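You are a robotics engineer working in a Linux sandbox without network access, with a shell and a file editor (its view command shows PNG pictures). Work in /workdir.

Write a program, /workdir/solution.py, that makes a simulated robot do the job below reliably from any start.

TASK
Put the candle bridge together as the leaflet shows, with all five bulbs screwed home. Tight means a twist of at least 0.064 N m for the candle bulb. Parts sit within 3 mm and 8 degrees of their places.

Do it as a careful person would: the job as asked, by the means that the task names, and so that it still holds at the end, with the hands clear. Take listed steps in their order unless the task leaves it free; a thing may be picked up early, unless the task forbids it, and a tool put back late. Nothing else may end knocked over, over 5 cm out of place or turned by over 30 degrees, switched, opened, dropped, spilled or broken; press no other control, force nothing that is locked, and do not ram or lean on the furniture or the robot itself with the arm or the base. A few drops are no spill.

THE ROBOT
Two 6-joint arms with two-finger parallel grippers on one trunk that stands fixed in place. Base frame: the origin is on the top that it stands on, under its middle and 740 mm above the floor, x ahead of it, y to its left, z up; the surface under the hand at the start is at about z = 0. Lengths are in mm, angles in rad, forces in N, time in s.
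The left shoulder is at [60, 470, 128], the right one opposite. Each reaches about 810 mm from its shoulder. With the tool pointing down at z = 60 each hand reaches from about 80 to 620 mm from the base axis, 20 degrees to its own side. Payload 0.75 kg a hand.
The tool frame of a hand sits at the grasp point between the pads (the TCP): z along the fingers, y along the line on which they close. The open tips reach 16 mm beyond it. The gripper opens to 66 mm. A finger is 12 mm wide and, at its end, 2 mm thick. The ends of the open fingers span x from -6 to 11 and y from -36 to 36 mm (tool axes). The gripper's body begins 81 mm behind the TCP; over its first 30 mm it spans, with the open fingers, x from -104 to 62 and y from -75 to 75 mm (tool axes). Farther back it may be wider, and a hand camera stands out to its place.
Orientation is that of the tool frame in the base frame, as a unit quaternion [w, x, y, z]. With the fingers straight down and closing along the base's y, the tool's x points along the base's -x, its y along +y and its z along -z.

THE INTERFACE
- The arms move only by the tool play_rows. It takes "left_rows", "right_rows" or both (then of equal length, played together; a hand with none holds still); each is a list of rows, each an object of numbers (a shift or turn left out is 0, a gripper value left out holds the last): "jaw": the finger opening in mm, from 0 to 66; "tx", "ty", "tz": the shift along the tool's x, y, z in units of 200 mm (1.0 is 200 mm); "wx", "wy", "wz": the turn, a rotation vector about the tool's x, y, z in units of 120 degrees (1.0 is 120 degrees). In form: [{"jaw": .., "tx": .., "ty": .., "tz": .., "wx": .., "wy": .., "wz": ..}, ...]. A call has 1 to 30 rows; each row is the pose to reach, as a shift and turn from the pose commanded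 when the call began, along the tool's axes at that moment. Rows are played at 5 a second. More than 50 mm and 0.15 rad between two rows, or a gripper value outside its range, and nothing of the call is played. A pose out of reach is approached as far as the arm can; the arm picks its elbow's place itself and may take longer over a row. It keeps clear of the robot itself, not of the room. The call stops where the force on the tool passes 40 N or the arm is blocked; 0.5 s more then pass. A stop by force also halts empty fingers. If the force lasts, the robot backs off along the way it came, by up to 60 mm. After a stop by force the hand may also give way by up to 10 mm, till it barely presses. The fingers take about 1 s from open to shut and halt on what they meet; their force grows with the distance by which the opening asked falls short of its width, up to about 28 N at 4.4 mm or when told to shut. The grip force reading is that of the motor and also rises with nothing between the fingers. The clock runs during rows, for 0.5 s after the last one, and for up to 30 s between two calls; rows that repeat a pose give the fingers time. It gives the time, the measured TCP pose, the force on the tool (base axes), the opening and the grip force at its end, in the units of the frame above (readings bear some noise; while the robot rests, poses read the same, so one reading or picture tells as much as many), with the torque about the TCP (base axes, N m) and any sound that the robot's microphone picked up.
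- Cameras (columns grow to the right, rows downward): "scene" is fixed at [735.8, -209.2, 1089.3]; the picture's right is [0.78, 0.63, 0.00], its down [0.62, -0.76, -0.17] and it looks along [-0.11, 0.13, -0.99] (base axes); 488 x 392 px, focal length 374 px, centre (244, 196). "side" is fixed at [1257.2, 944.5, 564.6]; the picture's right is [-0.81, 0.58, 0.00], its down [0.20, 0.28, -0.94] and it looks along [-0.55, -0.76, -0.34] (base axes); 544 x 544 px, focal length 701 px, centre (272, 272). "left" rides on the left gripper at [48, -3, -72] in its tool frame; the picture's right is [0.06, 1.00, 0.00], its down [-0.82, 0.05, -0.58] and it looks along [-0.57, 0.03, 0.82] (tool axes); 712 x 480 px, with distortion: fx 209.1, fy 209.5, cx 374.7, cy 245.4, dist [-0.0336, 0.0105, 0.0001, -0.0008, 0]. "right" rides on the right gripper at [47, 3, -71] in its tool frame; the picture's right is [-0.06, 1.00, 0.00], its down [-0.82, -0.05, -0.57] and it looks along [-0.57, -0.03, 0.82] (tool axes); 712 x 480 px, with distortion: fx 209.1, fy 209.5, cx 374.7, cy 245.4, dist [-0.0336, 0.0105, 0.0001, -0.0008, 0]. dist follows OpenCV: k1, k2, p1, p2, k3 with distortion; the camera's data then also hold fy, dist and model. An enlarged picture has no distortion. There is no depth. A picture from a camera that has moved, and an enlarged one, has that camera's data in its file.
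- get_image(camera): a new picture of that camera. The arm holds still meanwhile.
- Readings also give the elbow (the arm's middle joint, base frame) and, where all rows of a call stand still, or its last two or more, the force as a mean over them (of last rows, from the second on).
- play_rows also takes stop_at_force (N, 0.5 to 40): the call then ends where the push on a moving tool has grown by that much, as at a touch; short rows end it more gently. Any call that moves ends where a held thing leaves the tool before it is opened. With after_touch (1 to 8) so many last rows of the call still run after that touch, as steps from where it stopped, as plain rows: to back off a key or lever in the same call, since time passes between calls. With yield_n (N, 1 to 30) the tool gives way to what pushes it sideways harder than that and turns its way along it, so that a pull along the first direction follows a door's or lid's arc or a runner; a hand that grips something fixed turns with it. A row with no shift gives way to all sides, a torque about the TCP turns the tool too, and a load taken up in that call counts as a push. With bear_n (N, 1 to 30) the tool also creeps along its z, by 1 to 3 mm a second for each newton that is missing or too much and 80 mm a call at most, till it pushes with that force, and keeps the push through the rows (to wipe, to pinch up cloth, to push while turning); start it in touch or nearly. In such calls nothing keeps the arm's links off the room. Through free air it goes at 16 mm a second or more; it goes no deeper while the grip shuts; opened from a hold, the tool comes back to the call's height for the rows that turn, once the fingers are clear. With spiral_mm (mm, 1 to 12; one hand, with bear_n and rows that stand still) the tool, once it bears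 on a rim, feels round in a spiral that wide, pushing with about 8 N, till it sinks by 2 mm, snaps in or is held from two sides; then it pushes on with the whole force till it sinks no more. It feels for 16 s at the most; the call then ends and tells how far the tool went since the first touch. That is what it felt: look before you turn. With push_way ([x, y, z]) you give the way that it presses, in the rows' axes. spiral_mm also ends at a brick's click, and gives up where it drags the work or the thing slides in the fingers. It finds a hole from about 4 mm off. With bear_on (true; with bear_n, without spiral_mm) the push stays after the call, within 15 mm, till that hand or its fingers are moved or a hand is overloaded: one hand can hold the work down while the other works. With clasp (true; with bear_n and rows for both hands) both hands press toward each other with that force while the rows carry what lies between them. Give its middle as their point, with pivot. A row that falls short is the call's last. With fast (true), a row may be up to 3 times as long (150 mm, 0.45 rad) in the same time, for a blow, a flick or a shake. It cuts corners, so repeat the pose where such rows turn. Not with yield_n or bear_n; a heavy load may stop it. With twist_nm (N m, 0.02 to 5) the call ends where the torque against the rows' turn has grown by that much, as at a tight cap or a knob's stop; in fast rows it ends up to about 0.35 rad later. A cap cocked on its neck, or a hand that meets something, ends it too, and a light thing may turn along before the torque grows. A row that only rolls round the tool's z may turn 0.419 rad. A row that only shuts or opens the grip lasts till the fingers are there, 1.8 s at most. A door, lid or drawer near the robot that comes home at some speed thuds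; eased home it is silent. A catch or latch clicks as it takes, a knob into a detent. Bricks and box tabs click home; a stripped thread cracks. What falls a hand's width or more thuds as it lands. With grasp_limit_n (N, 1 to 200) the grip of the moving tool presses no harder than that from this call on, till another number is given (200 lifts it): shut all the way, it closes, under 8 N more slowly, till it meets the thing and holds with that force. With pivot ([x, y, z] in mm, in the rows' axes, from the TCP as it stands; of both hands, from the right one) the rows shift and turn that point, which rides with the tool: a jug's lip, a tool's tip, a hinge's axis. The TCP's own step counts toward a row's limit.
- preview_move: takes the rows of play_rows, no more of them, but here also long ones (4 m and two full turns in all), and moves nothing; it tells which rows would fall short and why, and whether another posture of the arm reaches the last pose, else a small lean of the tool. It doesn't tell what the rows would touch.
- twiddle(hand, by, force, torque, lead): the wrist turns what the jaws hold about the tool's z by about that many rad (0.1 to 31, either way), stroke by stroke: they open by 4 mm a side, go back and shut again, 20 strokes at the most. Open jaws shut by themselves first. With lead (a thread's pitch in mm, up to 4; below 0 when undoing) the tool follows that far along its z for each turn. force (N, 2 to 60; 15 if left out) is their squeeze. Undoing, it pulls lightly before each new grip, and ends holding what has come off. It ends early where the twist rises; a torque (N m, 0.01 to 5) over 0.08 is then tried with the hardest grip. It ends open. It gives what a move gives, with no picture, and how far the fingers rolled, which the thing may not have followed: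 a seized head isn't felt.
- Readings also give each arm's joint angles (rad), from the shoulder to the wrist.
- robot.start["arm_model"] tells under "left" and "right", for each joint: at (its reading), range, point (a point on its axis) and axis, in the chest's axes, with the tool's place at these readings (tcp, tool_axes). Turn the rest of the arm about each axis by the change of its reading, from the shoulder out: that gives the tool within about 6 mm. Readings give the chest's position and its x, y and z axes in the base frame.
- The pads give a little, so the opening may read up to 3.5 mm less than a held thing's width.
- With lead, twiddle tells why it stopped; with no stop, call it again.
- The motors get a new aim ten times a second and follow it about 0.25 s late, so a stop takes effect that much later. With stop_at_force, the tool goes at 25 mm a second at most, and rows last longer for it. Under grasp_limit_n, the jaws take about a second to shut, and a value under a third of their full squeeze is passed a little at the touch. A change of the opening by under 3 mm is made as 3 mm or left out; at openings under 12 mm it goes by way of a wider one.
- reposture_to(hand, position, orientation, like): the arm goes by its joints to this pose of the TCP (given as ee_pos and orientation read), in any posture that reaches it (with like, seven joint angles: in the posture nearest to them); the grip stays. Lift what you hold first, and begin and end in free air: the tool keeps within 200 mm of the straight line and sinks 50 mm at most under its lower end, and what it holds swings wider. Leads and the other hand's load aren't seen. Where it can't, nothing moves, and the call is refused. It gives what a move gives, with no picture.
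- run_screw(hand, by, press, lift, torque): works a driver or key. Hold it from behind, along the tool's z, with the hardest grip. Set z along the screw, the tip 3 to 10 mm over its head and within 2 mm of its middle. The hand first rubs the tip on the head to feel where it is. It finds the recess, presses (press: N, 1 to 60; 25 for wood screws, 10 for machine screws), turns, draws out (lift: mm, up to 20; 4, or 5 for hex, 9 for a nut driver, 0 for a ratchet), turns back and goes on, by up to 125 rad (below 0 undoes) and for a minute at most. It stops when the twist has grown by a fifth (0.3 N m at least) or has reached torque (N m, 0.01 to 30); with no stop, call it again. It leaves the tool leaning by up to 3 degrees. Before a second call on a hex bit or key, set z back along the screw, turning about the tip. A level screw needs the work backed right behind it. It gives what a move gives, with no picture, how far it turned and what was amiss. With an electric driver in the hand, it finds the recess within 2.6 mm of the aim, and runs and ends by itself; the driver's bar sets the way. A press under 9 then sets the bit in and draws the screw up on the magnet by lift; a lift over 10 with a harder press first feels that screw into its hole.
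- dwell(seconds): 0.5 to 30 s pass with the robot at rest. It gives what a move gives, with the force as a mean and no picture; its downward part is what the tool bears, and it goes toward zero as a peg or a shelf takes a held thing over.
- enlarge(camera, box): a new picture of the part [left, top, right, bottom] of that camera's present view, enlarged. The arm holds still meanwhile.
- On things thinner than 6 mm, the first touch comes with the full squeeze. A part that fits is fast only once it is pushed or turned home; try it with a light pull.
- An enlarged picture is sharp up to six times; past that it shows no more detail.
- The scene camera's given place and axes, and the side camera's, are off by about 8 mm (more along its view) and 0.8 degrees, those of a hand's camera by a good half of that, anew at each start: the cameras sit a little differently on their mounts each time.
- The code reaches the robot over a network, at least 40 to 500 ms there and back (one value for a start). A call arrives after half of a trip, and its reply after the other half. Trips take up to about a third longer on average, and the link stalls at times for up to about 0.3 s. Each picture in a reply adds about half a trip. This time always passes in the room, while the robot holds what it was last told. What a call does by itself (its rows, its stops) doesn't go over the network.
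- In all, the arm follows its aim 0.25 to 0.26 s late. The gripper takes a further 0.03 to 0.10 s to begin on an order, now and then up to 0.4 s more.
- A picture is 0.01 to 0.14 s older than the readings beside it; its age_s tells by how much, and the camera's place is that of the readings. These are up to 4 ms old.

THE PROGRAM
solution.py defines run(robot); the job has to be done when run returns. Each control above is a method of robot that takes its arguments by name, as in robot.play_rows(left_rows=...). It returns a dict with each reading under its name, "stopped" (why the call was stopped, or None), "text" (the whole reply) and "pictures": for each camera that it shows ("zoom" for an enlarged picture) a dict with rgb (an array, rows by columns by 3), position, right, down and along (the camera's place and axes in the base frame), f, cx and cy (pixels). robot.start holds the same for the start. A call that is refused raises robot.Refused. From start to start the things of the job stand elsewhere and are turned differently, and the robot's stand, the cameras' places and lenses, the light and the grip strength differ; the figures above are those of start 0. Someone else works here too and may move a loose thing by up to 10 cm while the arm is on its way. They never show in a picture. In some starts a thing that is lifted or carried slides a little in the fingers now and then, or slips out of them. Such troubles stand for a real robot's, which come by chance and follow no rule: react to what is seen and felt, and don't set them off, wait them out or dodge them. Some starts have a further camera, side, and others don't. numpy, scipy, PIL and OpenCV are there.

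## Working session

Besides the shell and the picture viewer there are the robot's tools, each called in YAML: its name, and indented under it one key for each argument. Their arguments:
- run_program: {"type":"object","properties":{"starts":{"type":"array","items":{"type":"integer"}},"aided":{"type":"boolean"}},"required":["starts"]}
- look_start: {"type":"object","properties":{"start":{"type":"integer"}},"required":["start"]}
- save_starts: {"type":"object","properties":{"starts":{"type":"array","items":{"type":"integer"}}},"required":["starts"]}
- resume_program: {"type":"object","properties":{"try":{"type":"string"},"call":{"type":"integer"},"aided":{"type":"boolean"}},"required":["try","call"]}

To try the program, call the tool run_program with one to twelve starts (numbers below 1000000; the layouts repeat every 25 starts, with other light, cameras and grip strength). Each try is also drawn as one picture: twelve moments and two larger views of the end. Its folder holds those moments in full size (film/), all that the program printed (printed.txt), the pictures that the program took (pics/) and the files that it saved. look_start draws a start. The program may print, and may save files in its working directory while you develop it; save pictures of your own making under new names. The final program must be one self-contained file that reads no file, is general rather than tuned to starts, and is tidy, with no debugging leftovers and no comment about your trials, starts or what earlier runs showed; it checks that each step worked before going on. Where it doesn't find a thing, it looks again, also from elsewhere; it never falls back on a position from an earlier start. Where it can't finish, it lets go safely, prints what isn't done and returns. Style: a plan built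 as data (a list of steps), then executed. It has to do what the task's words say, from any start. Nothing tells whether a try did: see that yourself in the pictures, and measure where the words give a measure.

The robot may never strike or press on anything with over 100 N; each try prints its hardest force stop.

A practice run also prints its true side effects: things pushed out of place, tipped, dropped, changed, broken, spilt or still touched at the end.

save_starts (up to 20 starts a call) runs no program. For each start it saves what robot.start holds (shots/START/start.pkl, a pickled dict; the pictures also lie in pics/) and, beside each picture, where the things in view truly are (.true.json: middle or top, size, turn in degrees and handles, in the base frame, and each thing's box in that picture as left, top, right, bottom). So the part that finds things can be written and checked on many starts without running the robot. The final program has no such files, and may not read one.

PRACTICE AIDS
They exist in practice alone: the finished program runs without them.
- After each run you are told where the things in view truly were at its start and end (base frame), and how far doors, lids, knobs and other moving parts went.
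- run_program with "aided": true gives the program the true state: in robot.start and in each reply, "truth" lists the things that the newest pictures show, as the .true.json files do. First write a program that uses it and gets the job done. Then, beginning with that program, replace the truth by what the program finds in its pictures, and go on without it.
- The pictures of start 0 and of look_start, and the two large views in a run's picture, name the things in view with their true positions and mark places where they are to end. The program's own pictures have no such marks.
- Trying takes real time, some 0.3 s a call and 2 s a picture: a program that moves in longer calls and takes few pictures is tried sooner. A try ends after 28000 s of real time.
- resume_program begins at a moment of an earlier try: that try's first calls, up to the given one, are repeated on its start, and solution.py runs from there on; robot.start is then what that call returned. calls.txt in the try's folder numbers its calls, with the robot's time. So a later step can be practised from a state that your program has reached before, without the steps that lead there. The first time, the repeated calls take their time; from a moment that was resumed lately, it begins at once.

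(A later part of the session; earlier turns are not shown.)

```bash
cd /workdir; cat src/f_parts.py; cat dev/x15.py dev/xlog.py dev/build.py dev/ed.py
```

```text
# ---------------------------------------------------------------- finding the loose parts

# Colours are binned by log(red / green), log(blue / green) and log(green).
COLOUR_LOW, COLOUR_STEP = np.float32([-1.4, -2.2, 2.4]), np.float32([0.04, 0.05, 0.16])
COLOUR_BINS = (64, 52, 21)
# Each paint's shades from dark to light in those terms, and how far it strays from them.
SHADES = {
    WHITE: ([(0.22, -0.36, 4.3), (0.1, -0.2, 5.0), (0.04, -0.1, 5.35), (0, -0.02, 5.55)], (0.05, 0.07, 0.2)),
    BRASS: ([(0.8, -1.0, 3.3), (0.48, -1.45, 4.3), (0.27, -1.15, 4.95), (0.12, -0.75, 5.4), (0, -0.2, 5.55)],
            (0.11, 0.25, 0.2)),
    GREEN: ([(-0.5, -0.75, 3.3), (-0.9, -0.87, 4.0), (-0.65, -0.6, 4.8)], (0.25, 0.16, 0.3)),
    GLASS: ([(0.22, -0.75, 4.5), (0.13, -0.63, 5.13), (0.02, -0.35, 5.5)], (0.06, 0.1, 0.2)),
    DARK: ([(0.1, -0.35, 2.8), (0.15, -0.4, 3.6), (0.1, -0.3, 4.5)], (0.15, 0.18, 0.3)),
    WOOD: ([(0.25, -0.55, 4.3), (0.12, -0.35, 5.3)], (0.12, 0.16, 0.3)),
}
SEED_PAINTS = {'tree': GREEN, 'cup': BRASS, 'sleeve': WHITE, 'bulb': GLASS}
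TABLE, RACK, STAND, BASE, BRASSWORK = range(5)


def colour_bins(rgb):
    r, g, b = np.moveaxis(np.log(rgb + 6), -1, 0)
    cells = ((np.stack([r - g, b - g, g], -1) - COLOUR_LOW) / COLOUR_STEP).astype(np.int16)
    return np.ravel_multi_index(np.moveaxis(cells, -1, 0), COLOUR_BINS, mode='clip')


def paint_density(shades, stray):
    cells = (np.indices(COLOUR_BINS).reshape(3, -1).T + 0.5) * COLOUR_STEP + COLOUR_LOW
    line = np.vstack([np.linspace(a, b, 5) for a, b in zip(shades, shades[1:])])
    density = sum(np.exp(-0.5 * (((cells - shade) / stray) ** 2).sum(1)) for shade in line)
    return (density / density.sum()).astype(np.float32)


DENSITIES = {paint: paint_density(*shades) for paint, shades in SHADES.items()}


class Terrain:
    """The height and the kind of the surface over each millimetre of the table, with the fixtures alone."""

    LOW, SIZE = np.array([0.0, -800.0]), (900, 1600)

    def __init__(self, fixtures):
        self.heights, self.labels = np.zeros(self.SIZE, np.int16), np.zeros(self.SIZE, np.uint8)
        for name, label in (('rack', RACK), ('stand', STAND), ('bridge', BASE)):
            for shape, T in placed(FIXTURES[name], fixtures[name]):
                if isinstance(shape, Block) or shape is POST:
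                    corners = apply(T, shape.corners)
                    rim = cv2.convexHull(np.int32((corners[:, :2] - self.LOW)[:, ::-1] * 16 - 8))
                    cv2.fillConvexPoly(self.heights, rim, round(corners[:, 2].max()), shift=4)
                    cv2.fillConvexPoly(self.labels, rim, BRASSWORK if shape is POST else label, shift=4)
        self.least, self.most = cv2.erode(self.heights, np.ones((7, 7))), cv2.dilate(self.heights, np.ones((5, 5)))

    def cells(self, X):
        i = np.clip(X[..., 0] - self.LOW[0], 0, self.SIZE[0] - 1).astype(np.int32)
        return i * self.SIZE[1] + np.clip(X[..., 1] - self.LOW[1], 0, self.SIZE[1] - 1).astype(np.int32)

    def cast(self, eye, rays):
        """Where falling rays first meet the surface, and its kind there."""
        slope = rays / np.minimum(rays[..., 2:], -0.05)
        z = np.zeros(rays.shape[:-1], np.float32)
        for level in np.r_[2:24:2, 24:160:4]:
            z[self.heights.take(self.cells(eye + slope * (level - eye[2]))) >= level] = level
        X = eye + slope * (z[..., None] - eye[2])
        return X, self.labels.take(self.cells(X))


class Stencil:
    """Points on a shape's outline and on its face as seen from each angle to its axis, from its middle."""

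    STEP, EDGES, SPOTS = 7.5 * DEG, 48, 40

    def __init__(self, shape, crispness):
        skin = shape.skin(1.5)
        points, tangents, paints, weights = [], [], [], []
        for angle in np.arange(25) * self.STEP:
            towards = np.array([np.sin(angle), 0, np.cos(angle)])
            eye = shape.centre + 500 * towards
            edge = shape.outline(eye, 1.0)
            lengths = np.linalg.norm(np.cross(unit(edge[:, 3:6]), towards), axis=1)
            areas = np.maximum(skin[:, 3:6] @ towards, 0) * ~shape.hides(eye, skin[:, :3] + 0.4 * skin[:, 3:6]) * 1.5 ** 2
            edge, face = (rows[np.searchsorted(np.cumsum(w), (np.arange(n) + 0.5) / n * w.sum())]
                          for rows, w, n in ((edge, lengths, self.EDGES), (skin, areas, self.SPOTS)))
            points.append(np.vstack([edge[:, :3], face[:, :3], edge[:, :3] + unit(edge[:, 3:6])]) - shape.centre)
            paints.append(face[:, 6].astype(int))
            weights.append(np.r_[np.full(self.EDGES, lengths.sum() / self.EDGES / 8 * crispness),
                                 np.full(self.SPOTS, areas.sum() / self.SPOTS / 40 / crispness)])
        self.points, self.paints, self.weights = np.float32(points), np.array(paints), np.float32(weights)
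        outer = shape.skin(4.0)
        outer = outer[(outer[:, :2] * outer[:, 3:5]).sum(1) > 0]
        self.hull = np.float32(np.vstack([shape.corners, outer[:, :3]]) - shape.centre)

    def resting_height(self, terrain, heights, centres, axes):
        """The height of the middle when the shape is let down onto the terrain without turning."""
        X = self.hull @ np.swapaxes(axis_pose(centres, axes, -UP)[:, :3, :3], 1, 2).astype(np.float32)
        return (heights.take(terrain.cells(X + np.float32(centres[:, None]))) - X[..., 2]).max(1)


STENCILS = {kind: Stencil(shape, 0.65 if kind == 'tree' else 1) for kind, shape in SHAPES.items()}


class Part:
    """A part: T is its pose, with z along its axis; spot is the place on the bridge that it is in, if any."""

    def __init__(self, kind, T, score=0.0):
        self.kind, self.shape, self.T, self.score = kind, SHAPES[kind], T, score
        self.share, self.spot, self.failures, self.doubts = 1.0, None, 0, 0
        self.exact = self.seated = self.checked = self.tight = False

    @property
    def centre(self):
        return apply(self.T, self.shape.centre)

    @property
    def axis(self):
        return self.T[:3, 2]

    @property
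    def solid(self):
        return self.shape, self.T


def directions(tilt, bearing):
    return np.stack(np.broadcast_arrays(np.sin(tilt) * np.cos(bearing), np.sin(tilt) * np.sin(bearing), np.cos(tilt)), -1)


SLANTS = np.array([(tilt / 180 * np.pi, 2 * np.pi * k / n) for tilt, n in
                   ((0, 1), (20, 10), (36, 16), (52, 22), (70, 26), (90, 32), (110, 24), (145, 12), (180, 1))
                   for k in range(n)])
STEEPEST = {'tree': 120 * DEG, 'cup': np.pi, 'sleeve': np.pi / 2, 'bulb': 120 * DEG}


class Evidence:
    """For each pixel of a view, how much its colour and its edges speak for a part rather than for what is known."""

    def __init__(self, view, terrain, fixtures, screens):
        self.view, self.terrain = view, terrain
        size = (view.width, view.height)
        rays = view.rays(np.moveaxis(np.mgrid[:view.height:3, :view.width:3][::-1], 0, -1) + 1)
        X, labels = terrain.cast(view.eye, rays)
        blind = hidden(screens, view.eye, X.reshape(-1, 3)).reshape(labels.shape) | (unit(rays)[..., 2] > -0.15)
        self.places = X
        self.floor, labels, blind = (cv2.resize(a, None, fx=3, fy=3, interpolation=cv2.INTER_NEAREST)[:size[1], :size[0]]
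                                     for a in (np.float32(X[..., 2]), labels, np.uint8(blind)))
        self.floor = cv2.erode(self.floor, np.ones((3, 3)))
        self.sharp = np.zeros((16, view.height, view.width), np.float32)
        self.edges, self.colours = self.sharp[:8], self.sharp[8:]
        self.edges[:] = np.clip(directed_edges(view.blurred(0.6)) / 0.24 - 1, -0.5, 1.3)
        self.explain_edges(fixtures)
        busy = cv2.morphologyEx(np.uint8(self.edges.max(0) > 1), cv2.MORPH_CLOSE, np.ones((29, 29)))
        bins, plain = colour_bins(view.blurred(0.6)), (blind == 0) & (busy == 0)
        usual = np.zeros(bins.shape, np.float32)
        for label in (TABLE, RACK, STAND, BASE):
            counts = np.bincount(bins[plain & (labels == label)], minlength=np.prod(COLOUR_BINS))
            density = gaussian_filter(np.float32(counts.reshape(COLOUR_BINS)), (0.8, 0.8, 1.5)) / (counts.sum() + 50)
            near = cv2.dilate(np.uint8(labels == label), np.ones((7, 7))) > 0
            usual = np.maximum(usual, density.take(bins) * near)
        for paint, density in DENSITIES.items():
            rival = DENSITIES[{WHITE: GLASS, GLASS: WHITE}.get(paint, paint)] * (paint in (WHITE, GLASS))
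            self.colours[paint] = np.clip(np.log((density + 1e-5).take(bins) / (usual + (0.2 * rival + 4e-5).take(bins)))
                                          / 2.5, -0.7, 1)
        posts = cv2.dilate(np.uint8(labels == BRASSWORK), np.ones((7, 7))) > 0
        self.colours[:, posts] = np.minimum(self.colours[:, posts], 0)
        self.blind = blind > 0
        self.sharp[:, self.blind] = 0
        self.broad = np.empty_like(self.sharp)
        for k, layer in enumerate(self.sharp):
            self.broad[k] = cv2.GaussianBlur(cv2.dilate(layer, np.ones((4, 4))) - 0.15 if k < 8 else layer, (0, 0), 1)

    def cover(self, solids, grown):
        mask = np.zeros((self.view.height, self.view.width), np.uint8)
        for shape, T in solids:
            if apply(inverse(self.view.T), T[:3, 3])[2] > 60:
                uv = np.clip(self.view.project(apply(T, shape.corners)), -2000, 4000)
                cv2.fillConvexPoly(mask, cv2.convexHull(np.int32(uv * 16)), 1, shift=4)
        return cv2.dilate(mask, np.ones((2 * grown + 1,) * 2))

    def explain_edges(self, solids):
        outline = Outline(self.view, solids, spacing=2.0)
        u, v = np.round(outline.uv).astype(int).T
        marks = np.zeros(self.edges.shape, np.uint8)
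        for step in (-1, 0, 1):
            marks[(direction_bins(outline.normal) + step) % 8, v, u] = 1
        for edges, mark in zip(self.edges, marks):
            np.minimum(edges, -0.1, out=edges, where=cv2.dilate(mark, np.ones((5, 5))) > 0)

    def explain(self, parts):
        mask = self.cover([part.solid for part in parts], 1) > 0
        for maps in (self.sharp, self.broad):
            maps[:, mask] = -0.15

    def samples(self, kind, centres, axes):
        """For parts at some poses: the stencil's points in the picture, their heights, their layers and weights."""
        view, stencil, n = self.view, STENCILS[kind], Stencil.EDGES
        towards = unit(view.eye - centres)
        k = np.round(np.arccos(np.clip((towards * axes).sum(1), -1, 1)) / Stencil.STEP).astype(int)
        T = axis_pose(centres, axes, towards)
        M = np.concatenate([(inverse(view.T) @ T)[:, :3], T[:, 2:3]], 1).astype(np.float32)
        X = stencil.points[k] @ np.swapaxes(M[..., :3], 1, 2) + M[:, None, :, 3]
        uv = X[..., :2] / np.maximum(X[..., 2:3], 1) * np.float32(view.f) + np.float32(view.middle + 0.5)
        bins = direction_bins((uv[:, -n:] - uv[:, :n])[..., ::-1] * np.float32([1, -1]))
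        return uv[:, :-n], X[:, :-n, 3], np.c_[bins, 8 + stencil.paints[k]], stencil.weights[k]

    def pixels(self, uv):
        u, v = np.clip(uv[..., 0], 0, self.view.width - 1), np.clip(uv[..., 1], 0, self.view.height - 1)
        return v.astype(np.int32) * self.view.width + u.astype(np.int32)

    def scores(self, kind, centres, axes):
        """The evidence for a part at each of some poses, and the most that it could be."""
        uv, z, layers, weights = self.samples(kind, centres, axes)
        pixels = self.pixels(uv)
        shown = self.view.contains(uv, 1) & (z > self.floor.take(pixels) - 3) & ~self.blind.take(pixels)
        seen = np.where(shown, self.sharp.take(pixels + layers * self.blind.size), -0.1)
        return (seen * weights).sum(1), (shown * weights).sum(1)

    def sweep(self, kind, centres, axes, reach):
        """For parts at some poses, the shift in the picture that suits each best, and the rough evidence there."""
        uv, _, layers, weights = self.samples(kind, centres, axes)
        steps = np.arange(-(reach // 3), reach // 3 + 1, dtype=np.int32) * 3
        shifts = np.array([(u, v) for u in steps for v in steps if u * u + v * v <= reach ** 2 + 1])
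        places = (self.pixels(uv) + layers * self.blind.size)[:, None, ::2] + (shifts @ (1, self.view.width))[:, None]
        rough = (self.broad.take(places, mode='clip') @ weights[:, ::2, None])[..., 0] * 2
        return shifts[rough.argmax(1)], rough.max(1)

    def seeds(self, kind, around, radius):
        scale = self.view.f / dist(around, self.view.eye)
        strength = cv2.GaussianBlur(np.maximum(self.colours[SEED_PAINTS[kind]], -0.1), (0, 0),
                                    SHAPES[kind].r * 0.55 * scale)
        width = 2 * int(8 * scale) + 1
        v, u = np.nonzero((strength >= cv2.dilate(strength, np.ones((width, width)))) & (strength > 0.12))
        order = np.argsort(-strength[v, u])
        X = self.places[v[order] // 3, u[order] // 3]
        return X[np.linalg.norm((X - around)[:, :2], axis=1) < radius][:14]

    def best_at(self, kind, seed):
        """The part of a kind that best suits what is seen about a point of the terrain: standing, lying or leaning."""
        rng, shape, stencil = np.random.default_rng(0), SHAPES[kind], STENCILS[kind]
        ray = (seed - self.view.eye) / (seed[2] - self.view.eye[2])

        def middles(guesses):
            rise = guesses[..., 4] + np.abs(np.cos(guesses[..., 2])) * shape.centre[2] + np.abs(np.sin(guesses[..., 2])) * shape.r
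            return seed + guesses[..., :3] * (1, 1, 0) + ray * (rise - seed[2])[..., None]

        def scores(guesses):
            flat = guesses.reshape(-1, 5)
            return self.scores(kind, middles(flat), directions(flat[:, 2], flat[:, 3]))[0].reshape(guesses.shape[:-1])

        slants = SLANTS[SLANTS[:, 0] <= STEEPEST[kind]]
        tilts, guesses = slants[:, 0], np.c_[0 * slants, slants, np.full(len(slants), seed[2])]
        centres, reach = middles(guesses), shape.radius * 0.85 * self.view.f / dist(seed, self.view.eye)
        shifts, rough = self.sweep(kind, centres, directions(*slants.T), int(reach))
        guesses[:, :2] = (self.view.on_level(self.view.project(centres) + shifts, centres[:, 2:]) - centres)[:, :2]
        if rough.max() < 2:
            return None
        levels = np.unique(self.terrain.heights.take(self.terrain.cells(seed + rng.normal(size=(40, 3)) * 14)))[:3]
        starts, freedom = [], []
        for among, count, free in ((tilts == 0, 1, (0, 0)), (tilts == np.pi, 1, (0, 0)), (tilts == np.pi / 2, 2, (0, 1)),
                                   (np.sin(tilts) > 0.01, 4, (1, 1))):
            for _ in range(count):
                k = np.argmax(np.where(among, rough, -np.inf))
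                if among.any() and rough[k] > 0.3 * rough.max():
                    starts += [np.r_[guesses[k, :4], level] for level in levels]
                    freedom += [(1, 1, 0.05 * free[0], 0.06 * free[1], 0)] * len(levels)
                among = among & (directions(*slants.T) @ directions(*slants[k]) < 0.85)
        guesses, freedom = np.array(starts), np.array(freedom)
        for scatter in (2.2, 2.0, 1.6, 1.2, 0.9, 0.6):
            tried = guesses[:, None] + np.vstack([np.zeros(5), rng.normal(size=(30, 5))]) * freedom[:, None] * scatter
            guesses = tried[np.arange(len(tried)), scores(tried).argmax(1)]
        centres, (tilts, bearings), leaning = middles(guesses), guesses[:, 2:4].T, freedom[:, 2] > 0
        lowest, highest = (stencil.resting_height(self.terrain, heights, centres, directions(tilts, bearings))
                           for heights in (self.terrain.least, self.terrain.most))
        centres += ray * (np.clip(np.clip(centres[:, 2], lowest, highest) - centres[:, 2], -8, 8) * leaning)[:, None]
        rests = [stencil.resting_height(self.terrain, self.terrain.least, centres, directions(tilts + k * 0.1, bearings))
                 for k in range(-2, 3)]
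        highest = stencil.resting_height(self.terrain, self.terrain.most, centres, directions(tilts, bearings))
        wobble = np.maximum(np.maximum(rests[1] - rests[0], rests[3] - rests[4]), 0) * leaning
        sunk = np.maximum(rests[2] - centres[:, 2] - 1.5, 0)
        afloat = np.where(leaning, centres[:, 2] - highest - 1,
                          guesses[:, 4] - self.terrain.most.take(self.terrain.cells(centres)))
        doubt = np.minimum(0.15 * wobble + 0.03 * sunk + 0.04 * np.maximum(afloat, 0), 0.45)
        doubt += 0.07 * leaning + 0.05 * (tilts > 2.2)
        worth = self.scores(kind, centres, directions(tilts, bearings))[0] * (1 - doubt) - 3 * doubt
        k = np.argmax(worth)
        axis = directions(tilts[k], bearings[k])
        axis *= -1 if kind == 'sleeve' and axis[2] < 0 else 1
        return Part(kind, axis_pose(centres[k] - axis * shape.centre[2], axis), worth[k])

    def rate(self, part):
        score, most = self.scores(part.kind, part.centre[None], part.axis[None])
        return float(score[0]), float(most[0])

    def shows(self, part, others):
        """Whether most of a part would be in sight."""
        X = apply(part.T, STENCILS[part.kind].hull[::7] + part.shape.centre)
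        uv = self.view.project(X)
        pixels = self.pixels(uv)
        shown = self.view.contains(uv) & ~self.blind.take(pixels) & (X[:, 2] > self.floor.take(pixels) - 3)
        return (shown & ~hidden([other.solid for other in others], self.view.eye, X)).mean() > 0.6

    def best_near(self, part):
        """A part that is known but for a small shift."""
        shifts = np.array(list(itertools.product(np.arange(-2.4, 2.5, 0.8), np.arange(-2.4, 2.5, 0.8), [0])))
        score = self.scores(part.kind, part.centre + shifts, np.tile(part.axis, (len(shifts), 1)))[0]
        return Part(part.kind, shifted(part.T, shifts[np.argmax(score)]), score.max() + 4.0)

    def find(self, around, radius, likely=()):
        """The parts within a radius, the plainest first; each one takes its evidence away from the others."""
        found, rivals = [], [self.best_near(part) for part in likely]
        for again in (False, True):
            rivals += [self.best_at(kind, seed) for kind in SHAPES for seed in self.seeds(kind, around, radius + 15)
                       if not again or any(dist(seed, part.centre) < 70 for part in found)]
            rivals = [part for part in rivals if part]
            most = {part: self.rate(part)[1] + 3 for part in rivals}
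            while rivals:
                best = max(rivals, key=lambda part: part.score / most[part] ** 0.6)
                rivals.remove(best)
                best.share = best.score / most[best]
                if best.score < 4 or best.share < 0.2:
                    continue
                near = [part for part in rivals if dist(part.centre, best.centre) < 90]
                before = [self.rate(part)[0] for part in near]
                self.explain([best])
                found.append(best)
                for part, old in zip(near, before):
                    part.score += self.rate(part)[0] - old
        return found
import pickle
np.set_printoptions(precision=1,suppress=True,linewidth=200)
def pj(a,point):
    return (np.array([apply(T,point) for T in a.tool_at(a.q+1e-4*np.eye(6))])-apply(a.tool,point)).T/1e-4
def ease2(a,point,goal,way,step,gate,tolerance,S,gain,rows=2,first=True):
    owed=np.zeros(6);out=[]
    for k in range(30):
        here,J,q=apply(a.tool,point),pj(a,point),a.q
        left,behind=(goal-here)@way,(J@owed)@way;aside=goal-here-left*way
        out.append((left,*aside,behind,-(np.array(a.reply[a.side+'_force'])@way)))
        if left<.5 or behind>15: break
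        forward=min(left,step)*np.clip(2-dist(aside)/(tolerance+.25*abs(left-gate)),.25,1)
        ahead=a.joints_for(shifted(a.tool,forward*way))-q
        change=ahead+S*(np.linalg.pinv(J*S)@(gain*aside))
        if k==0 and first:
            d=a.joints_for(shifted(a.tool,left*way))-q;s=np.sign(d);lead=s*(a.command-q+SAG)
            a_=np.where(np.abs(d)>.004,s*np.maximum(.8*PLAY-lead,0),0)
        else: a_=0
        a.send(np.linspace(a.command,a.command+change+a_,rows+1)[1:])
        moved=apply(a.tool,point)-here
        owed=(owed+change-(a.q-q))*(.6 if moved@way>.5*forward else 1)
    return out
def ease1(a,point,goal,way,step,gate,tolerance):
    out=[];a.owed=np.zeros(3)
    for _ in range(30):
        here=apply(a.tool,point);left,behind=(goal-here)@way,a.owed@way
        aside,strain=goal-here-left*way,a.owed-behind*way
        out.append((left,*aside,behind,-(np.array(a.reply[a.side+'_force'])@way)))
        if left<.5 or behind>15: break
        forward=min(left,step)*np.clip(2-dist(aside)/(tolerance+.25*abs(left-gate)),.25,1)
        wanted=strain+.7*aside;by=forward*way+wanted*min(1,4/(dist(wanted)+1e-9))-strain
        a.inch(by);moved=apply(a.tool,point)-here
        a.owed=(a.owed+by-moved)*(.75 if dist(moved)>.5*dist(by) else 1)
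    return out
def run(robot):
    arms={s:Arm(robot,s) for s in('left','right')};D=[];rng=np.random.default_rng(int(robot.start['left_ee_pos'][0]*10))
    for s in arms: arms[s].follow(arms[s].joints_for(parking(arms[s]))[None])
    A=np.array([.15,.4,.1,1,1,.3]);B=np.array([.3,.4,.25,1,1,.3]);C=np.array([.03,.4,.02,1,1,.3])
    for side,p,tilt,roll,sw in (('right',(424,82,200),45,0,0),('right',(424,-82,200),12,0,0),('right',(480,-42,130),55,60,20),('right',(424,160,190),60,0,0)):
        a=arms[side];T=reaching(a,p,tilt,roll,sw);point=inverse(T)[:3,:3]@(-25*UP)+PAD
        for rep in range(2):
          for name in ('old','A','B','C','A4','Aslide'):
            a.follow(a.joints_for(shifted(T,(*rng.normal(0,15,2),70)))[None]);a.follow(a.joints_for(shifted(T,50*UP))[None]);a.slide(shifted(T,16*UP),18)
            G=shifted(T,(*rng.normal(0,.7,2),0));goal=apply(G,point)-5*UP;t0=a.reply['t']
            if name in('old','Aslide'): a.slide(shifted(G,9*UP),4)
            if name=='old': o=ease1(a,point,goal,-UP,2,5,.9)
            else: o=ease2(a,point,goal,-UP,2 if name=='Aslide' else 2.5,5,.9,dict(A=A,B=B,C=C)[name[0]],.4 if name=='A4' else .7)
            D.append((p,name,np.array(o),twist_between(G,a.tool)[3:],a.reply['t']-t0,a.q))
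            pickle.dump(D,open('D.pkl','wb'))
        a.follow(a.joints_for(shifted(T,60*UP))[None])
import pickle, time, traceback, sys, types
np.set_printoptions(precision=1,suppress=True,linewidth=200)
_F=open('log.txt','w');_S=dict(n=0,t=0,pic=None,last=None);_V=[];_real_print=print
def log(*a): _real_print('%4d %4d'%(_S['n'],_S['t']),*a,file=_F,flush=True)
class Abort(Exception): pass
MAXT,MAXM=3200,9
def print(*a): _S['m']=_S.get('m',0)+1;log('PRINT',*a);_real_print('%d'%_S['n'],*[str(x).replace('Trouble while trying to','!')[:130] for x in a])
class Spy:
    def __init__(s,r): s.r=r;s.start=r.start;s.Refused=r.Refused
    def __getattr__(s,name):
        def f(**k):
            if _S['t']>MAXT or _S.get('m',0)>MAXM: raise Abort()
            out=getattr(s.r,name)(**k);_S['n']+=1;_S['t']=out.get('t',_S['t']);_S['last']=out
            if out.get('pictures'): _S['pic']=_S['n']
            x=[l for l in out['text'].split('\n') if any(w in l.lower() for w in('sound','hear','short'))] if name=='play_rows' else 0
            if x or out.get('stopped'): log('REPLY',out.get('stopped'),x)
            return out
        return f
def wrap(cls,name,after=None,before=None):
    old=getattr(cls,name)
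    def f(*a,**k):
        if before: before(*a,**k)
        out=old(*a,**k)
        if after: after(out,*a,**k)
        return out
    setattr(cls,name,f)
def keepv(tag,view,**k): _V.append(dict(tag=tag,n=_S['pic'],f=view.f,middle=view.middle,T=view.T.copy(),balance=view.balance,**k))
def tw(A,B,p=(0,0,0)): return np.r_[apply(B,p)-apply(A,p)],round(angle_between(A[:3,2],B[:3,2])/DEG,1)
def gname(G,tool):
    if abs(G[1,2])>.7: return 'ends'
    return 'h%d/%d%s'%(apply(inverse(G),PAD)[2]+.5,round(np.degrees(np.arctan2(-G[0,2],-G[2,2]))),'r%d'%np.degrees(np.arcsin(tool[2,1])) if abs(tool[2,1])>.05 else '')
def sname(s): return '%s%s'%(s.fixture or 'table',np.int_(s.mouth[:2]))
def _fb(out,job,arm,view,about,spread):
    T,f=out;W=job.world.fixtures['bridge'];l=apply(inverse(W),about);log('    bridge n%d f%.2f l%.2f'%(f.count,f.found,f.least),apply(T,l)-about,twist_between(W,T)[3:]/DEG);keepv('bridge',view,pose=T,tool=arm.tool,opening=arm.opening)
wrap(Job,'fit_bridge',_fb)
def _fp(out,job,view,shape,T,spread,screens):
    kind=[k for k in SHAPES if SHAPES[k] is shape][0];T2,f=out;who=sys._getframe(2).f_code.co_name
    log('    %s %s n%d f%.2f l%.2f'%(who,kind,f.count,f.found,f.least),*tw(T,T2,shape.centre),*((apply(T2,shape.centre),'tilt%d'%(angle_between(T2[:3,2],UP)/DEG)) if who=='pinpoint' else ()));keepv(who,view,kind=kind,pose=T2,prior=T)
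wrap(Job,'fit_part',_fp)
wrap(Job,'take',before=lambda job,c:log('TAKE',c.arm.side,c.part.kind,c.part.centre,'tilt%d'%(angle_between(c.part.axis,UP)/DEG),gname(c.grip,c.tool),'jaw%d'%c.jaw,'>',sname(c.spot),'%.1f'%c.cost,'cpu%d'%time.process_time()))
wrap(Job,'insert',before=lambda job,arm,spot,tool,jaw,room:log('INSERT',spot.kind,sname(spot),gname(arm.held.grip,tool),'jaw%d'%jaw,'q',arm.joints_for(tool)))
wrap(Job,'set_down',before=lambda job,arm,spot,tool,jaw:log('SETDOWN',spot.kind,sname(spot),gname(arm.held.grip,tool)))
wrap(Job,'let_go',before=lambda job,arm,jaw,T:log('  let go, foot off rest',(arm.tool@arm.held.grip)[:3,3]-T[:3,3],'F',arm.reply[arm.side+'_force']))
wrap(Job,'screw',before=lambda job,seat:log('SCREW',sname(seat)))
wrap(Job,'inspect',before=lambda job,k:log('INSPECT',k))
wrap(Job,'search',before=lambda job,k:print('SEARCH',k))
wrap(Job,'bulb_depth',lambda out,job,arm,b:log('  depth %.2f'%out[1],out[0]))
wrap(Job,'follow_part',lambda out,*a:out or log('  follow_part failed'))
wrap(Job,'calibrate',lambda out,job,a:log('CAL',a.side,a.amiss*AMISS*([1000]*6+[1]*3+[1000]*3+[1]*3+[1000]*2),a.balance*100))
def _sv(out,job):
    log('SURVEY',{k:(T[:2,3].round().tolist(),round(float(np.degrees(np.arctan2(T[1,0],T[0,0]))),1)) for k,T in job.world.fixtures.items()},[len(job.world.loose(k)) for k in COUNTS])
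    for p in job.world.loose(): log('    ',p.kind,p.centre.round(),'tilt%d'%(angle_between(p.axis,UP)/DEG),'%.2f'%p.share)
wrap(Job,'survey',_sv)
wrap(World,'update',lambda out,w,view,around,radius,*a,**k:radius>160 or (log('    update',[(p.kind,np.int_(p.centre).tolist(),int(angle_between(p.axis,UP)/DEG),round(float(p.share),2)) for p in out]),keepv('update',view,parts=[(p.kind,p.T) for p in w.parts])))
wrap(Arm,'settle',lambda out,arm,T,tol=0,*a:log('    settle',out,'calls',_S['n']-_S['n0']),lambda *a:_S.update(n0=_S['n']))
wrap(Arm,'grip',lambda out,arm,jaw,*a:log('  grip',round(float(jaw)),out,'Tq',arm.reply[arm.side+'_torque'],'F',arm.reply[arm.side+'_force']),lambda arm,jaw,*a:jaw and arm.jaw==0 and not arm.held and log('  before opening Tq',arm.reply[arm.side+'_torque'],'F',arm.reply[arm.side+'_force']))
def _e0(arm,point,goal,way,step,gate,*a): _S.update(E=[],eg=(point,goal,way))
def _e1(arm,by):
    if 'eg' in _S and _S['eg']:
        point,goal,way=_S['eg'];d=goal-apply(arm.tool,point);_S['E'].append('%.1f/%.1f'%(d@way,dist(d-way*(d@way))))
def _e2(out,arm,point,goal,way,*a):
    log('    ease',' '.join(_S['E']),'miss',apply(arm.tool,point)-goal,'owed',arm.owed,'F',arm.reply[arm.side+'_force']);_S['eg']=None
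wrap(Arm,'ease',_e2,_e0);wrap(Arm,'inch',lambda out,arm,by:_e1(arm,by))
wrap(Job,'check_seats',lambda out,job,arm,view,parts:log('  seats',[(p.kind,p.checked,p.doubts) for p in parts]))
_ls=longest_stroke
def longest_stroke(*a):
    o=_ls(*a);o and log('  stroke',o[0].side,gname(o[1],np.eye(4)),'from %d arc %d'%(o[2]/DEG,o[3]/DEG));return o
wrap(Job,'__init__',lambda out,job,robot:_S.update(job=job))
_run=run
def run(robot):
    try: _run(Spy(robot))
    except Exception: print(traceback.format_exc().split('\n')[-2]);log(traceback.format_exc())
    finally:
        pickle.dump(_V,open('views.pkl','wb'));w=_S['job'].world
        if w: print('END cpu%d'%time.process_time(),'seated',[sum(p.kind==k for p in w.seated()) for k in COUNTS],'checked',sum(p.checked for p in w.seated()),'tight',sum(p.tight for p in w.seated()))
import sys,glob,os
"""build.py [experiment.py] -> solution.py"""
files=sorted(glob.glob('/workdir/src/*.py'))
s=''.join(open(f).read() for f in files)
for f in sys.argv[1:]: s+='\n\n'+open(f).read()
compile(s,'solution.py','exec')
open('/workdir/solution.py','w').write(s);print(len(s.splitlines()),'lines')
def sub(path, old, new, count=1):
    s=open(path).read()
    assert old in s, (path, old)
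    open(path,'w').write(s.replace(old,new,count))
def between(path,a,b,new):
    s=open(path).read();i=s.index(a);j=s.index(b,i) if b else len(s)
    open(path,'w').write(s[:i]+new+s[j:])
```

```bash
cd /workdir; cat dev/L; for r in 024_start0 024_start1 024_start3; do echo == $r; grep -E "TAKE|INSERT|SETDOWN|PRINT|follow_part|SCREW|stroke|SURVEY" runs/$r/log.txt | cut -c1-150 | awk '{$1=$1};1' | grep -E "cup|PRINT|follow|SURVEY|stroke" | head -42; done
```

```text
#!/bin/bash
# L run from to
awk -v a=${2:-0} -v b=${3:-99999} '$1+0>=a && $1+0<=b' /workdir/runs/$1/log.txt | grep -v "^ *[0-9]* *[0-9]*      [a-z]" | sed 's/  */ /g' | cut -c1-${W:-220}
== 024_start0
15 10 SURVEY {'bridge': ([444.0, 9.0], -0.0), 'rack': ([499.0, -326.0], -0.0), 'stand': ([514.0, 339.0], -1.6), 'leaflet': ([238.0, 37.0], -1.7),
347 601 TAKE right cup [ 645.7 -240.7 19.2] tilt35 h6/65r-9 jaw50 > bridge[-20 165] 3.8 cpu31
355 622 PRINT Trouble while trying to put a cup in place 5: the fingers do not get round a cup
355 622 TAKE right cup [ 568.6 -239.1 20.4] tilt12 h6/55r-10 jaw50 > bridge[-20 165] 5.0 cpu33
357 629 follow_part failed
357 629 TAKE right cup [ 567.7 -239.4 13.8] tilt33 h9/65r-10 jaw50 > bridge[-20 165] 4.0 cpu33
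373 656 INSERT cup bridge[-20 165] h9/63 jaw43 q [ 1.1 0.9 0.9 -1. 0.5 1.1]
449 762 PRINT Trouble while trying to put a cup in place 5: the cup does not go in
450 763 INSERT cup bridge[-20 165] h8/60 jaw50 q [ 1.1 1. 0.7 -0.8 0.6 0.9]
528 869 PRINT Trouble while trying to put a cup in place 5: the cup does not go in
529 870 INSERT cup bridge[-20 165] h9/60 jaw50 q [ 1.1 1. 0.8 -0.8 0.5 1. ]
607 974 PRINT Trouble while trying to put a cup in place 5: the cup does not go in
608 975 SETDOWN cup table[ 454 -490] h8/60
618 998 TAKE right cup [ 460. -490. 18.] tilt90 h6/65 jaw50 > bridge[-20 165] 3.7 cpu42
632 1017 INSERT cup bridge[-20 165] h5/65 jaw50 q [ 1.1 0.9 0.9 -1.1 0.4 1.3]
712 1129 PRINT Trouble while trying to put a cup in place 5: the cup does not go in
713 1131 INSERT cup bridge[-20 165] h3/63 jaw43 q [ 1.1 0.9 0.9 -1. 0.4 1.2]
808 1257 PRINT Trouble while trying to put a cup in place 5: the cup does not go in
809 1258 INSERT cup bridge[-20 165] h2/63r3 jaw43 q [ 1.1 0.9 0.9 -1. 0.5 1.3]
891 1368 PRINT Trouble while trying to put a cup in place 5: the cup does not go in
892 1369 SETDOWN cup table[ 454 -490] h2/63
903 1394 TAKE right cup [ 460. -490. 18.] tilt90 h6/65 jaw50 > bridge[-20 165] 3.7 cpu53
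905 1397 PRINT Trouble while trying to put a cup in place 5: a cup is not where it was
919 1402 SURVEY {'bridge': ([444.0, 9.0], -0.0), 'rack': ([499.0, -326.0], -0.0), 'stand': ([514.0, 339.0], -1.6), 'leaflet': ([238.0, 37.0], -1.7),
919 1402 TAKE right cup [ 407. -275. 18.3] tilt4 h9/65r2 jaw50 > bridge[-20 165] 4.7 cpu57
921 1418 follow_part failed
921 1418 TAKE right cup [ 434.4 -495.4 5.8] tilt0 h9/55 jaw50 > bridge[-20 165] 5.0 cpu58
936 1447 INSERT cup bridge[-20 165] h9/55 jaw43 q [ 1.1 0.9 0.7 -0.5 0.6 0.7]
1014 1554 TAKE right cup [ 498.6 -291.5 17.8] tilt0 h9/45 jaw50 > bridge[-20 82] 3.1 cpu62
1018 1563 TAKE right cup [ 292.4 -219.5 5.8] tilt0 h9/45 jaw50 > bridge[-20 82] 3.1 cpu63
1033 1593 INSERT cup bridge[-20 82] h8/46 jaw50 q [ 1.1 0.7 1. -0.5 0.7 0.8]
1087 1668 TAKE right cup [ 407.3 -275.8 16.6] tilt0 h9/24 jaw50 > bridge[-20 0] 2.9 cpu66
1102 1693 INSERT cup bridge[-20 0] h8/24 jaw50 q [0.9 0.6 1. 0. 1.1 0. ]
1125 1725 TAKE right cup [ 499. -291.6 17.4] tilt0 h9/12 jaw50 > bridge[-20 -82] 2.2 cpu68
1127 1732 PRINT Trouble while trying to put a cup in place 2: a cup is not where it was
1141 1737 SURVEY {'bridge': ([444.0, 9.0], -0.0), 'rack': ([499.0, -326.0], -0.0), 'stand': ([514.0, 339.0], -1.6), 'leaflet': ([238.0, 37.0], -1.7),
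1141 1737 TAKE right cup [ 445.2 -323.4 18.4] tilt4 h9/12 jaw50 > bridge[-20 -82] 2.2 cpu73
1155 1770 INSERT cup bridge[-20 -82] h7/11 jaw50 q [0.8 0.5 1.1 0. 1.2 0. ]
1183 1809 TAKE right cup [ 645.5 -239.7 13.6] tilt28 h9/35r-19 jaw50 > bridge[ -20 -165] 2.5 cpu75
1196 1831 INSERT cup bridge[ -20 -165] h11/34 jaw50 q [ 0.6 0.2 1.9 0.2 0.5 -0.4]
1478 2278 stroke right h18/0 from -156 arc 328
1536 2436 PRINT Trouble while trying to screw bulb 1 home: the right arm was stopped: stopped in row 21 (right hand): the held thing left the tool; th
== 024_start1
16 10 SURVEY {'bridge': ([441.0, -11.0], -2.8), 'rack': ([497.0, -332.0], -0.2), 'stand': ([496.0, 329.0], 0.1), 'leaflet': ([277.0, 22.0], 3.3),
91 173 PRINT Trouble while trying to put a tree in place 2: the fingers do not get round a tree
241 396 PRINT Trouble while trying to put a tree in place 4: the fingers do not get round a tree
290 458 TAKE right cup [ 612.3 -423.1 12.4] tilt23 h9/45r3 jaw50 > table[555 30] 7.0 cpu30
306 485 SETDOWN cup table[555 30] h8/44
320 508 TAKE left cup [555.9 30. 5.1] tilt0 h9/35 jaw50 > bridge[-20 165] 2.9 cpu31
324 523 follow_part failed
324 523 TAKE left cup [555.5 28.4 3.2] tilt2 h11/30 jaw50 > table[460 560] 6.6 cpu35
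328 530 TAKE left cup [555.2 28.6 4.6] tilt1 h9/35 jaw50 > bridge[-20 165] 3.7 cpu36
330 534 PRINT Trouble while trying to put a cup in place 5: a cup is not where it was
345 541 SURVEY {'bridge': ([441.0, -11.0], -2.8), 'rack': ([497.0, -332.0], -0.2), 'stand': ([496.0, 329.0], 0.1), 'leaflet': ([277.0, 22.0], 3.3),
345 541 TAKE right cup [529.7 -29.8 5.8] tilt0 h11/30 jaw50 > table[325 90] 7.2 cpu43
359 572 SETDOWN cup table[ 448 -490] h7/30
370 592 TAKE right cup [ 451.6 -490.7 14.3] tilt29 h9/45 jaw50 > table[555 30] 6.7 cpu47
372 595 follow_part failed
372 595 TAKE right cup [ 558.7 -316.4 17.8] tilt0 h9/45 jaw50 > table[555 30] 7.3 cpu48
376 602 TAKE right cup [ 497. -297. 17.8] tilt0 h9/45 jaw50 > table[555 30] 7.3 cpu50
390 620 SETDOWN cup table[555 30] h9/46
408 647 TAKE left cup [555.9 30. 5.1] tilt0 h9/35 jaw50 > bridge[-20 165] 2.9 cpu51
412 662 follow_part failed
412 662 TAKE left cup [556.2 25.6 3.2] tilt2 h11/30 jaw50 > table[460 560] 6.3 cpu54
426 682 SETDOWN cup table[460 560] h10/29
442 707 TAKE left cup [460. 560. 5.1] tilt0 h9/0 jaw50 > bridge[-20 165] 2.2 cpu56
456 724 INSERT cup bridge[-20 165] h8/0 jaw50 q [-0.7 0.5 1.2 -0. 1.4 -0. ]
484 758 TAKE right cup [ 436.5 -274.1 17.8] tilt0 h9/35 jaw50 > bridge[-20 82] 3.1 cpu58
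499 784 INSERT cup bridge[-20 82] h9/38 jaw50 q [ 0.9 0.7 1. 0.1 0.8 -0.1]
520 812 TAKE right cup [ 300.9 -241. 5.8] tilt0 h9/24 jaw50 > bridge[-20 0] 2.3 cpu60
534 831 INSERT cup bridge[-20 0] h9/24 jaw50 q [0.9 0.5 1.1 0. 1.1 0.1]
557 858 TAKE right cup [ 447.2 -488.3 4.7] tilt1 h9/0 jaw50 > bridge[-20 -82] 2.4 cpu62
573 882 INSERT cup bridge[-20 -82] h9/0 jaw50 q [0.8 0.6 1. 0. 1.5 1.5]
598 912 TAKE right cup [ 557.9 -314.3 17.8] tilt0 h9/0 jaw50 > bridge[ -20 -165] 2.2 cpu64
612 931 INSERT cup bridge[ -20 -165] h7/-1 jaw50 q [ 0.7 0.4 1.4 0. 1.3 -0. ]
679 1021 PRINT Trouble while trying to put a sleeve in place 5: the bridge is not where it was
696 1032 SURVEY {'bridge': ([441.0, -11.0], -2.8), 'rack': ([497.0, -332.0], -0.2), 'stand': ([496.0, 329.0], 0.1), 'leaflet': ([277.0, 22.0], 3.3),
730 1119 PRINT Trouble while trying to put a sleeve in place 5: the fingers do not get round a sleeve
734 1133 PRINT Trouble while trying to put a sleeve in place 5: a sleeve is not where it was
749 1139 SURVEY {'bridge': ([441.0, -11.0], -2.8), 'rack': ([497.0, -332.0], -0.2), 'stand': ([496.0, 329.0], 0.1), 'leaflet': ([277.0, 22.0], 3.3),
756 1160 PRINT Trouble while trying to put a sleeve in place 5: the fingers do not get round a sleeve
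760 1175 follow_part failed
762 1178 follow_part failed
764 1182 follow_part failed
767 1191 PRINT Trouble while trying to put a sleeve in place 5: a sleeve is not where it was
== 024_start3
17 10 SURVEY {'bridge': ([432.0, 6.0], 5.1), 'rack': ([517.0, -339.0], -0.1), 'stand': ([518.0, 322.0], 0.1), 'leaflet': ([291.0, -30.0], 3.4), 'e
231 351 TAKE right cup [ 678.4 -433.1 16.5] tilt23 h9/35r12 jaw50 > table[546 -30] 6.2 cpu24
245 376 SETDOWN cup table[ 447 -489] h3/34
256 392 TAKE right cup [ 451.1 -489.1 15.4] tilt34 h9/35 jaw50 > table[546 -30] 6.1 cpu27
258 395 follow_part failed
258 395 TAKE right cup [ 516.8 -303.8 17.8] tilt0 h9/24 jaw50 > table[546 -30] 6.5 cpu28
272 412 SETDOWN cup table[546 -30] h8/24
285 429 TAKE left cup [547. -30. 5.1] tilt0 h9/45 jaw50 > bridge[-20 165] 3.1 cpu30
291 447 TAKE left cup [546.9 -30. 4.6] tilt1 h9/45 jaw50 > bridge[-20 165] 3.9 cpu32
293 451 PRINT Trouble while trying to put a cup in place 5: a cup is not where it was
309 457 SURVEY {'bridge': ([432.0, 6.0], 5.1), 'rack': ([517.0, -339.0], -0.1), 'stand': ([518.0, 322.0], 0.1), 'leaflet': ([291.0, -30.0], 3.4), 'e
309 457 TAKE right cup [ 442.8 -324.7 17.8] tilt0 h9/24 jaw50 > table[546 -30] 6.6 cpu36
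323 484 SETDOWN cup table[546 -30] h9/24
331 496 TAKE left cup [547. -30. 5.1] tilt0 h9/45 jaw50 > bridge[-20 165] 3.1 cpu39
344 523 INSERT cup bridge[-20 165] h11/45 jaw50 q [-0.4 0.5 1.4 -0.7 1.5 2.1]
368 552 TAKE right cup [ 580.6 -304.4 17.8] tilt0 h9/45 jaw50 > bridge[-20 82] 3.4 cpu42
385 582 INSERT cup bridge[-20 82] h7/45 jaw50 q [ 1.1 0.6 1.1 -0.5 0.7 0.7]
406 607 TAKE right cup [ 549.8 -105.4 7.8] tilt8 h9/24r4 jaw50 > bridge[-20 0] 2.4 cpu44
420 628 INSERT cup bridge[-20 0] h6/24 jaw50 q [ 1. 0.6 1. -0.1 1.1 0.1]
440 651 TAKE right cup [ 313.2 -290.1 5.8] tilt0 h9/12 jaw50 > bridge[-20 -82] 2.2 cpu46
454 669 INSERT cup bridge[-20 -82] h8/12 jaw50 q [ 0.8 0.5 1.2 -0. 1.3 -0.1]
479 698 TAKE right cup [ 446.5 -488.4 5.8] tilt0 h9/0 jaw50 > bridge[ -20 -165] 2.2 cpu48
496 721 INSERT cup bridge[ -20 -165] h9/0 jaw50 q [ 0.7 0.5 1.3 -0.1 1.4 -0. ]
522 757 follow_part failed
733 1024 SURVEY {'bridge': ([433.0, 7.0], 5.3), 'rack': ([517.0, -339.0], -0.1), 'stand': ([518.0, 322.0], 0.1), 'leaflet': ([291.0, -30.0], 3.4), 'e
805 1127 stroke right h18/0 from -156 arc 328
860 1270 PRINT Trouble while trying to screw bulb 1 home: the right arm was stopped: stopped in row 17 (right hand): the held thing left the tool; th
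861 1271 stroke right h18/0 from -156 arc 328
871 1290 PRINT Trouble while trying to screw bulb 1 home: the right arm was stopped: stopped in row 27 (right hand): the held thing left the tool; th
872 1292 stroke right h18/0 from -156 arc 328
920 1374 stroke right h18/0 from -152 arc 328
977 1517 PRINT Trouble while trying to screw bulb 2 home: the right arm was stopped: stopped in row 23 (right hand): the held thing left the tool; th
978 1518 stroke right h18/0 from -152 arc 328
988 1538 PRINT Trouble while trying to screw bulb 2 home: the right arm was stopped: stopped in row 17 (right hand): the held thing left the tool; th
989 1539 stroke right h18/0 from -340 arc 136
999 1559 PRINT Trouble while trying to screw bulb 2 home: the right arm was stopped: stopped in row 22 (right hand): the held thing left the tool; th
1000 1560 stroke right h19/15 from -236 arc 164
1003 1572 PRINT Trouble while trying to screw bulb 2 home: a bulb is not in its socket
1019 1579 SURVEY {'bridge': ([442.0, 23.0], 6.2), 'rack': ([517.0, -339.0], -0.1), 'stand': ([518.0, 322.0], 0.1), 'leaflet': ([291.0, -30.0], 3.4), '
1022 1594 PRINT Trouble while trying to put a bulb in place 2: a bulb is not where it was
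1039 1602 SURVEY {'bridge': ([442.0, 23.0], 6.2), 'rack': ([517.0, -339.0], -0.1), 'stand': ([518.0, 322.0], 0.1), 'leaflet': ([291.0, -30.0], 3.4), '
1057 1635 PRINT Trouble while trying to put a bulb in place 2: the bridge is not where it was
```

```bash
cd /workdir; W=170 dev/L 024_start1 300 345; echo; W=170 dev/L 024_start3 236 309; cat dev/show.py
```

```text
 302 481 ease 16.2/0.9 12.6/1.2 7.1/0.4 2.6/0.6 1.2/0.7 -1.1/0.5 miss [ 0.5 -0.3 -1.1] owed [-0.7 0.2 -0. ] F [0.3, 1.0, 2.4]
 304 483 grip 0 33.8 Tq [0.02, -0.1, 0.03] F [-9.8, -2.2, -0.3]
 306 485 check_grip cup n225 f0.77 l0.71 [-3.6 -0.3 0.1] 1.1
 306 485 SETDOWN cup table[555 30] h8/44
 309 494 check_grip cup n222 f0.71 l0.59 [ 0. -0.2 -0.1] 0.3
 317 504 ease 12.6/1.9 7.1/0.7 5.7/1.0 1.9/2.4 1.3/0.3 1.0/0.1 -0.0/0.3 miss [ 0.3 0.2 -0. ] owed [-0.9 0.1 -1.1] F [-4.2, -2.6, 3.6]
 317 504 let go, foot off rest [ 0.4 0.3 -0.1] F [-4.2, -2.6, 3.6]
 318 505 before opening Tq [-0.01, 0.07, 0.05] F [-4.6, -2.8, 1.0]
 319 506 grip 50 49.8 Tq [-0.01, -0.06, -0.04] F [-6.6, -4.3, 1.6]
 320 508 TAKE left cup [555.9 30. 5.1] tilt0 h9/35 jaw50 > bridge[-20 165] 2.9 cpu31
 324 523 update [('cup', [553, 30, 5], 0, 0.47)]
 324 523 pinpoint cup n147 f0.44 l0.29 [ 1.6 -1.7 -2.6] 2.1 [555.5 28.4 3.2] tilt2
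 324 523 follow_part failed
 324 523 TAKE left cup [555.5 28.4 3.2] tilt2 h11/30 jaw50 > table[460 560] 6.6 cpu35
 326 528 pinpoint cup n146 f0.64 l0.50 [-0.3 0.2 1.4] 2.9 [555.2 28.6 4.6] tilt1
 328 530 pinpoint cup n333 f0.05 l0.02 [-2.5 -1.5 -0. ] 1.5 [552.7 27. 4.5] tilt0
 328 530 TAKE left cup [555.2 28.6 4.6] tilt1 h9/35 jaw50 > bridge[-20 165] 3.7 cpu36
 330 534 update [('cup', [528, -28, 5], 0, 0.53)]
 330 534 PRINT Trouble while trying to put a cup in place 5: a cup is not where it was
 345 541 SURVEY {'bridge': ([441.0, -11.0], -2.8), 'rack': ([497.0, -332.0], -0.2), 'stand': ([496.0, 329.0], 0.1), 'leaflet': ([277.0, 22.0], 3.3), 'edge': ([713.0, 0.0]
 345 541 TAKE right cup [529.7 -29.8 5.8] tilt0 h11/30 jaw50 > table[325 90] 7.2 cpu43

 236 365 pinpoint cup n286 f0.83 l0.81 [-0.4 0.3 1. ] 0.3 [ 678.5 -434. 11.8] tilt22
 241 371 ease 15.2/0.7 10.9/0.6 4.0/1.1 -2.4/2.7 miss [-2.2 -0.5 -2.8] owed [2. 0.3 3.5] F [-8.6, -0.2, 0.1]
 243 374 grip 0 35.0 Tq [0.01, 0.08, 0.02] F [5.3, 0.5, 1.3]
 245 376 check_grip cup n246 f0.77 l0.71 [-0.8 -1.8 0.2] 1.6
 245 376 SETDOWN cup table[ 447 -489] h3/34
 247 380 check_grip cup n247 f0.80 l0.74 [-0. 0. 0.1] 0.1
 253 388 ease 9.3/0.4 6.5/0.3 3.6/0.2 1.0/1.4 -0.8/1.5 miss [-1.3 0.7 -0.8] owed [ 1.4 -1.1 0.4] F [-3.0, 1.0, 4.3]
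 253 388 let go, foot off rest [-1.4 0.7 -2.3] F [-3.0, 1.0, 4.3]
 254 389 before opening Tq [0.0, -0.11, 0.08] F [4.5, -0.2, 0.5]
 255 390 grip 56 55.8 Tq [-0.04, -0.06, -0.01] F [2.1, 0.7, -0.2]
 256 392 TAKE right cup [ 451.1 -489.1 15.4] tilt34 h9/35 jaw50 > table[546 -30] 6.1 cpu27
 258 395 update [('cup', [447, -488, 5], 0, 0.72)]
 258 395 pinpoint cup n125 f0.78 l0.74 [ 0.7 0. -1.4] 2.4 [ 447.8 -488.2 4.4] tilt2
 258 395 follow_part failed
 258 395 TAKE right cup [ 516.8 -303.8 17.8] tilt0 h9/24 jaw50 > table[546 -30] 6.5 cpu28
 260 399 update [('cup', [516, -303, 17], 0, 0.43), ('cup', [581, -303, 17], 0, 0.39)]
 260 399 pinpoint cup n126 f0.74 l0.65 [ 0.8 -0. -0.7] 1.1 [ 517.5 -303.5 17.1] tilt1
 262 401 pinpoint cup n300 f0.80 l0.72 [ 0.1 -0.3 0.3] 0.7 [ 517.7 -303.8 17.4] tilt0
 268 408 ease 16.9/0.2 12.7/0.9 7.1/0.5 2.0/0.8 -0.1/1.4 miss [-0.3 1.4 -0.1] owed [ 0.3 -1.2 0.1] F [0.5, 0.7, 2.5]
 270 411 grip 0 34.3 Tq [0.05, 0.12, 0.05] F [0.4, 0.2, 2.2]
 272 412 check_grip cup n260 f0.78 l0.73 [-1.2 1.2 0.3] 0.3
 272 412 SETDOWN cup table[546 -30] h8/24
 274 416 check_grip cup n258 f0.77 l0.71 [-0.1 -0.1 0. ] 0.2
 282 425 ease 7.7/0.8 4.8/0.7 0.7/0.9 0.5/0.9 0.5/1.0 0.5/1.1 0.1/1.4 miss [0.5 1.3 0.1] owed [ 0.1 -2.3 -1.2] F [5.8, 7.1, 6.5]
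 282 425 let go, foot off rest [0.5 1.4 0.2] F [5.8, 7.1, 6.5]
 283 426 before opening Tq [0.13, -0.03, 0.05] F [-6.5, -5.8, 3.0]
 284 427 grip 50 50.3 Tq [-0.03, 0.0, -0.03] F [-3.0, -4.3, 2.3]
 285 429 TAKE left cup [547. -30. 5.1] tilt0 h9/45 jaw50 > bridge[-20 165] 3.1 cpu30
 289 444 update [('cup', [546, -28, 5], 0, 0.5)]
 289 444 pinpoint cup n147 f0.50 l0.37 [ 0.8 -1.9 -1.2] 1.3 [546.9 -30. 4.6] tilt1
 291 447 pinpoint cup n356 f0.03 l0.00 [-0.9 -0.6 -0.6] 2.9 [546.1 -30.7 4. ] tilt2
 291 447 TAKE left cup [546.9 -30. 4.6] tilt1 h9/45 jaw50 > bridge[-20 165] 3.9 cpu32
 293 451 update []
 293 451 PRINT Trouble while trying to put a cup in place 5: a cup is not where it was
 309 457 SURVEY {'bridge': ([432.0, 6.0], 5.1), 'rack': ([517.0, -339.0], -0.1), 'stand': ([518.0, 322.0], 0.1), 'leaflet': ([291.0, -30.0], 3.4), 'edge': ([734.0, 0.0], 
 309 457 TAKE right cup [ 442.8 -324.7 17.8] tilt0 h9/24 jaw50 > table[546 -30] 6.6 cpu36
"""show.py run n1 n2 ... [cols] : overlays of logged fits"""
from lib import *
run=sys.argv[1];ns=[int(x) for x in sys.argv[2:] if x.isdigit()];opts=[x for x in sys.argv[2:] if not x.isdigit()]
V=pickle.load(open('../runs/%s/views.pkl'%run,'rb'));ims=[]
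scale=float(next((o[2:] for o in opts if o.startswith('s=')),1));cols=int(next((o[2:] for o in opts if o.startswith('c=')),2))
P=picmap(run)
for n in ns:
    p=loadpic(P[n])
    recs=[v for v in V if v['n']==n];groups=[];view=view_of(p,recs[0]['T'] if recs else None);screens=[]
    for v in recs:
        if v['tag']=='bridge': groups=[g for g in groups if g[1]!=(0,255,255)]+[(placed(BRIDGE,v['pose']),(0,255,255))];screens=fingers(v['tool'],v['opening'])
        elif v['tag']=='update': groups+=[([(SHAPES[k],T)],(0,0,255)) for k,T in v['parts']]
        else: groups.append(([(SHAPES[v['kind']],v['pose'])],(255,0,255)))
    ims.append(draw(view,[] if 'raw' in opts else groups,scale,screens,'%d %s'%(n,' '.join(sorted({v['tag'] for v in recs}))),7))
sheet(ims,cols)
```

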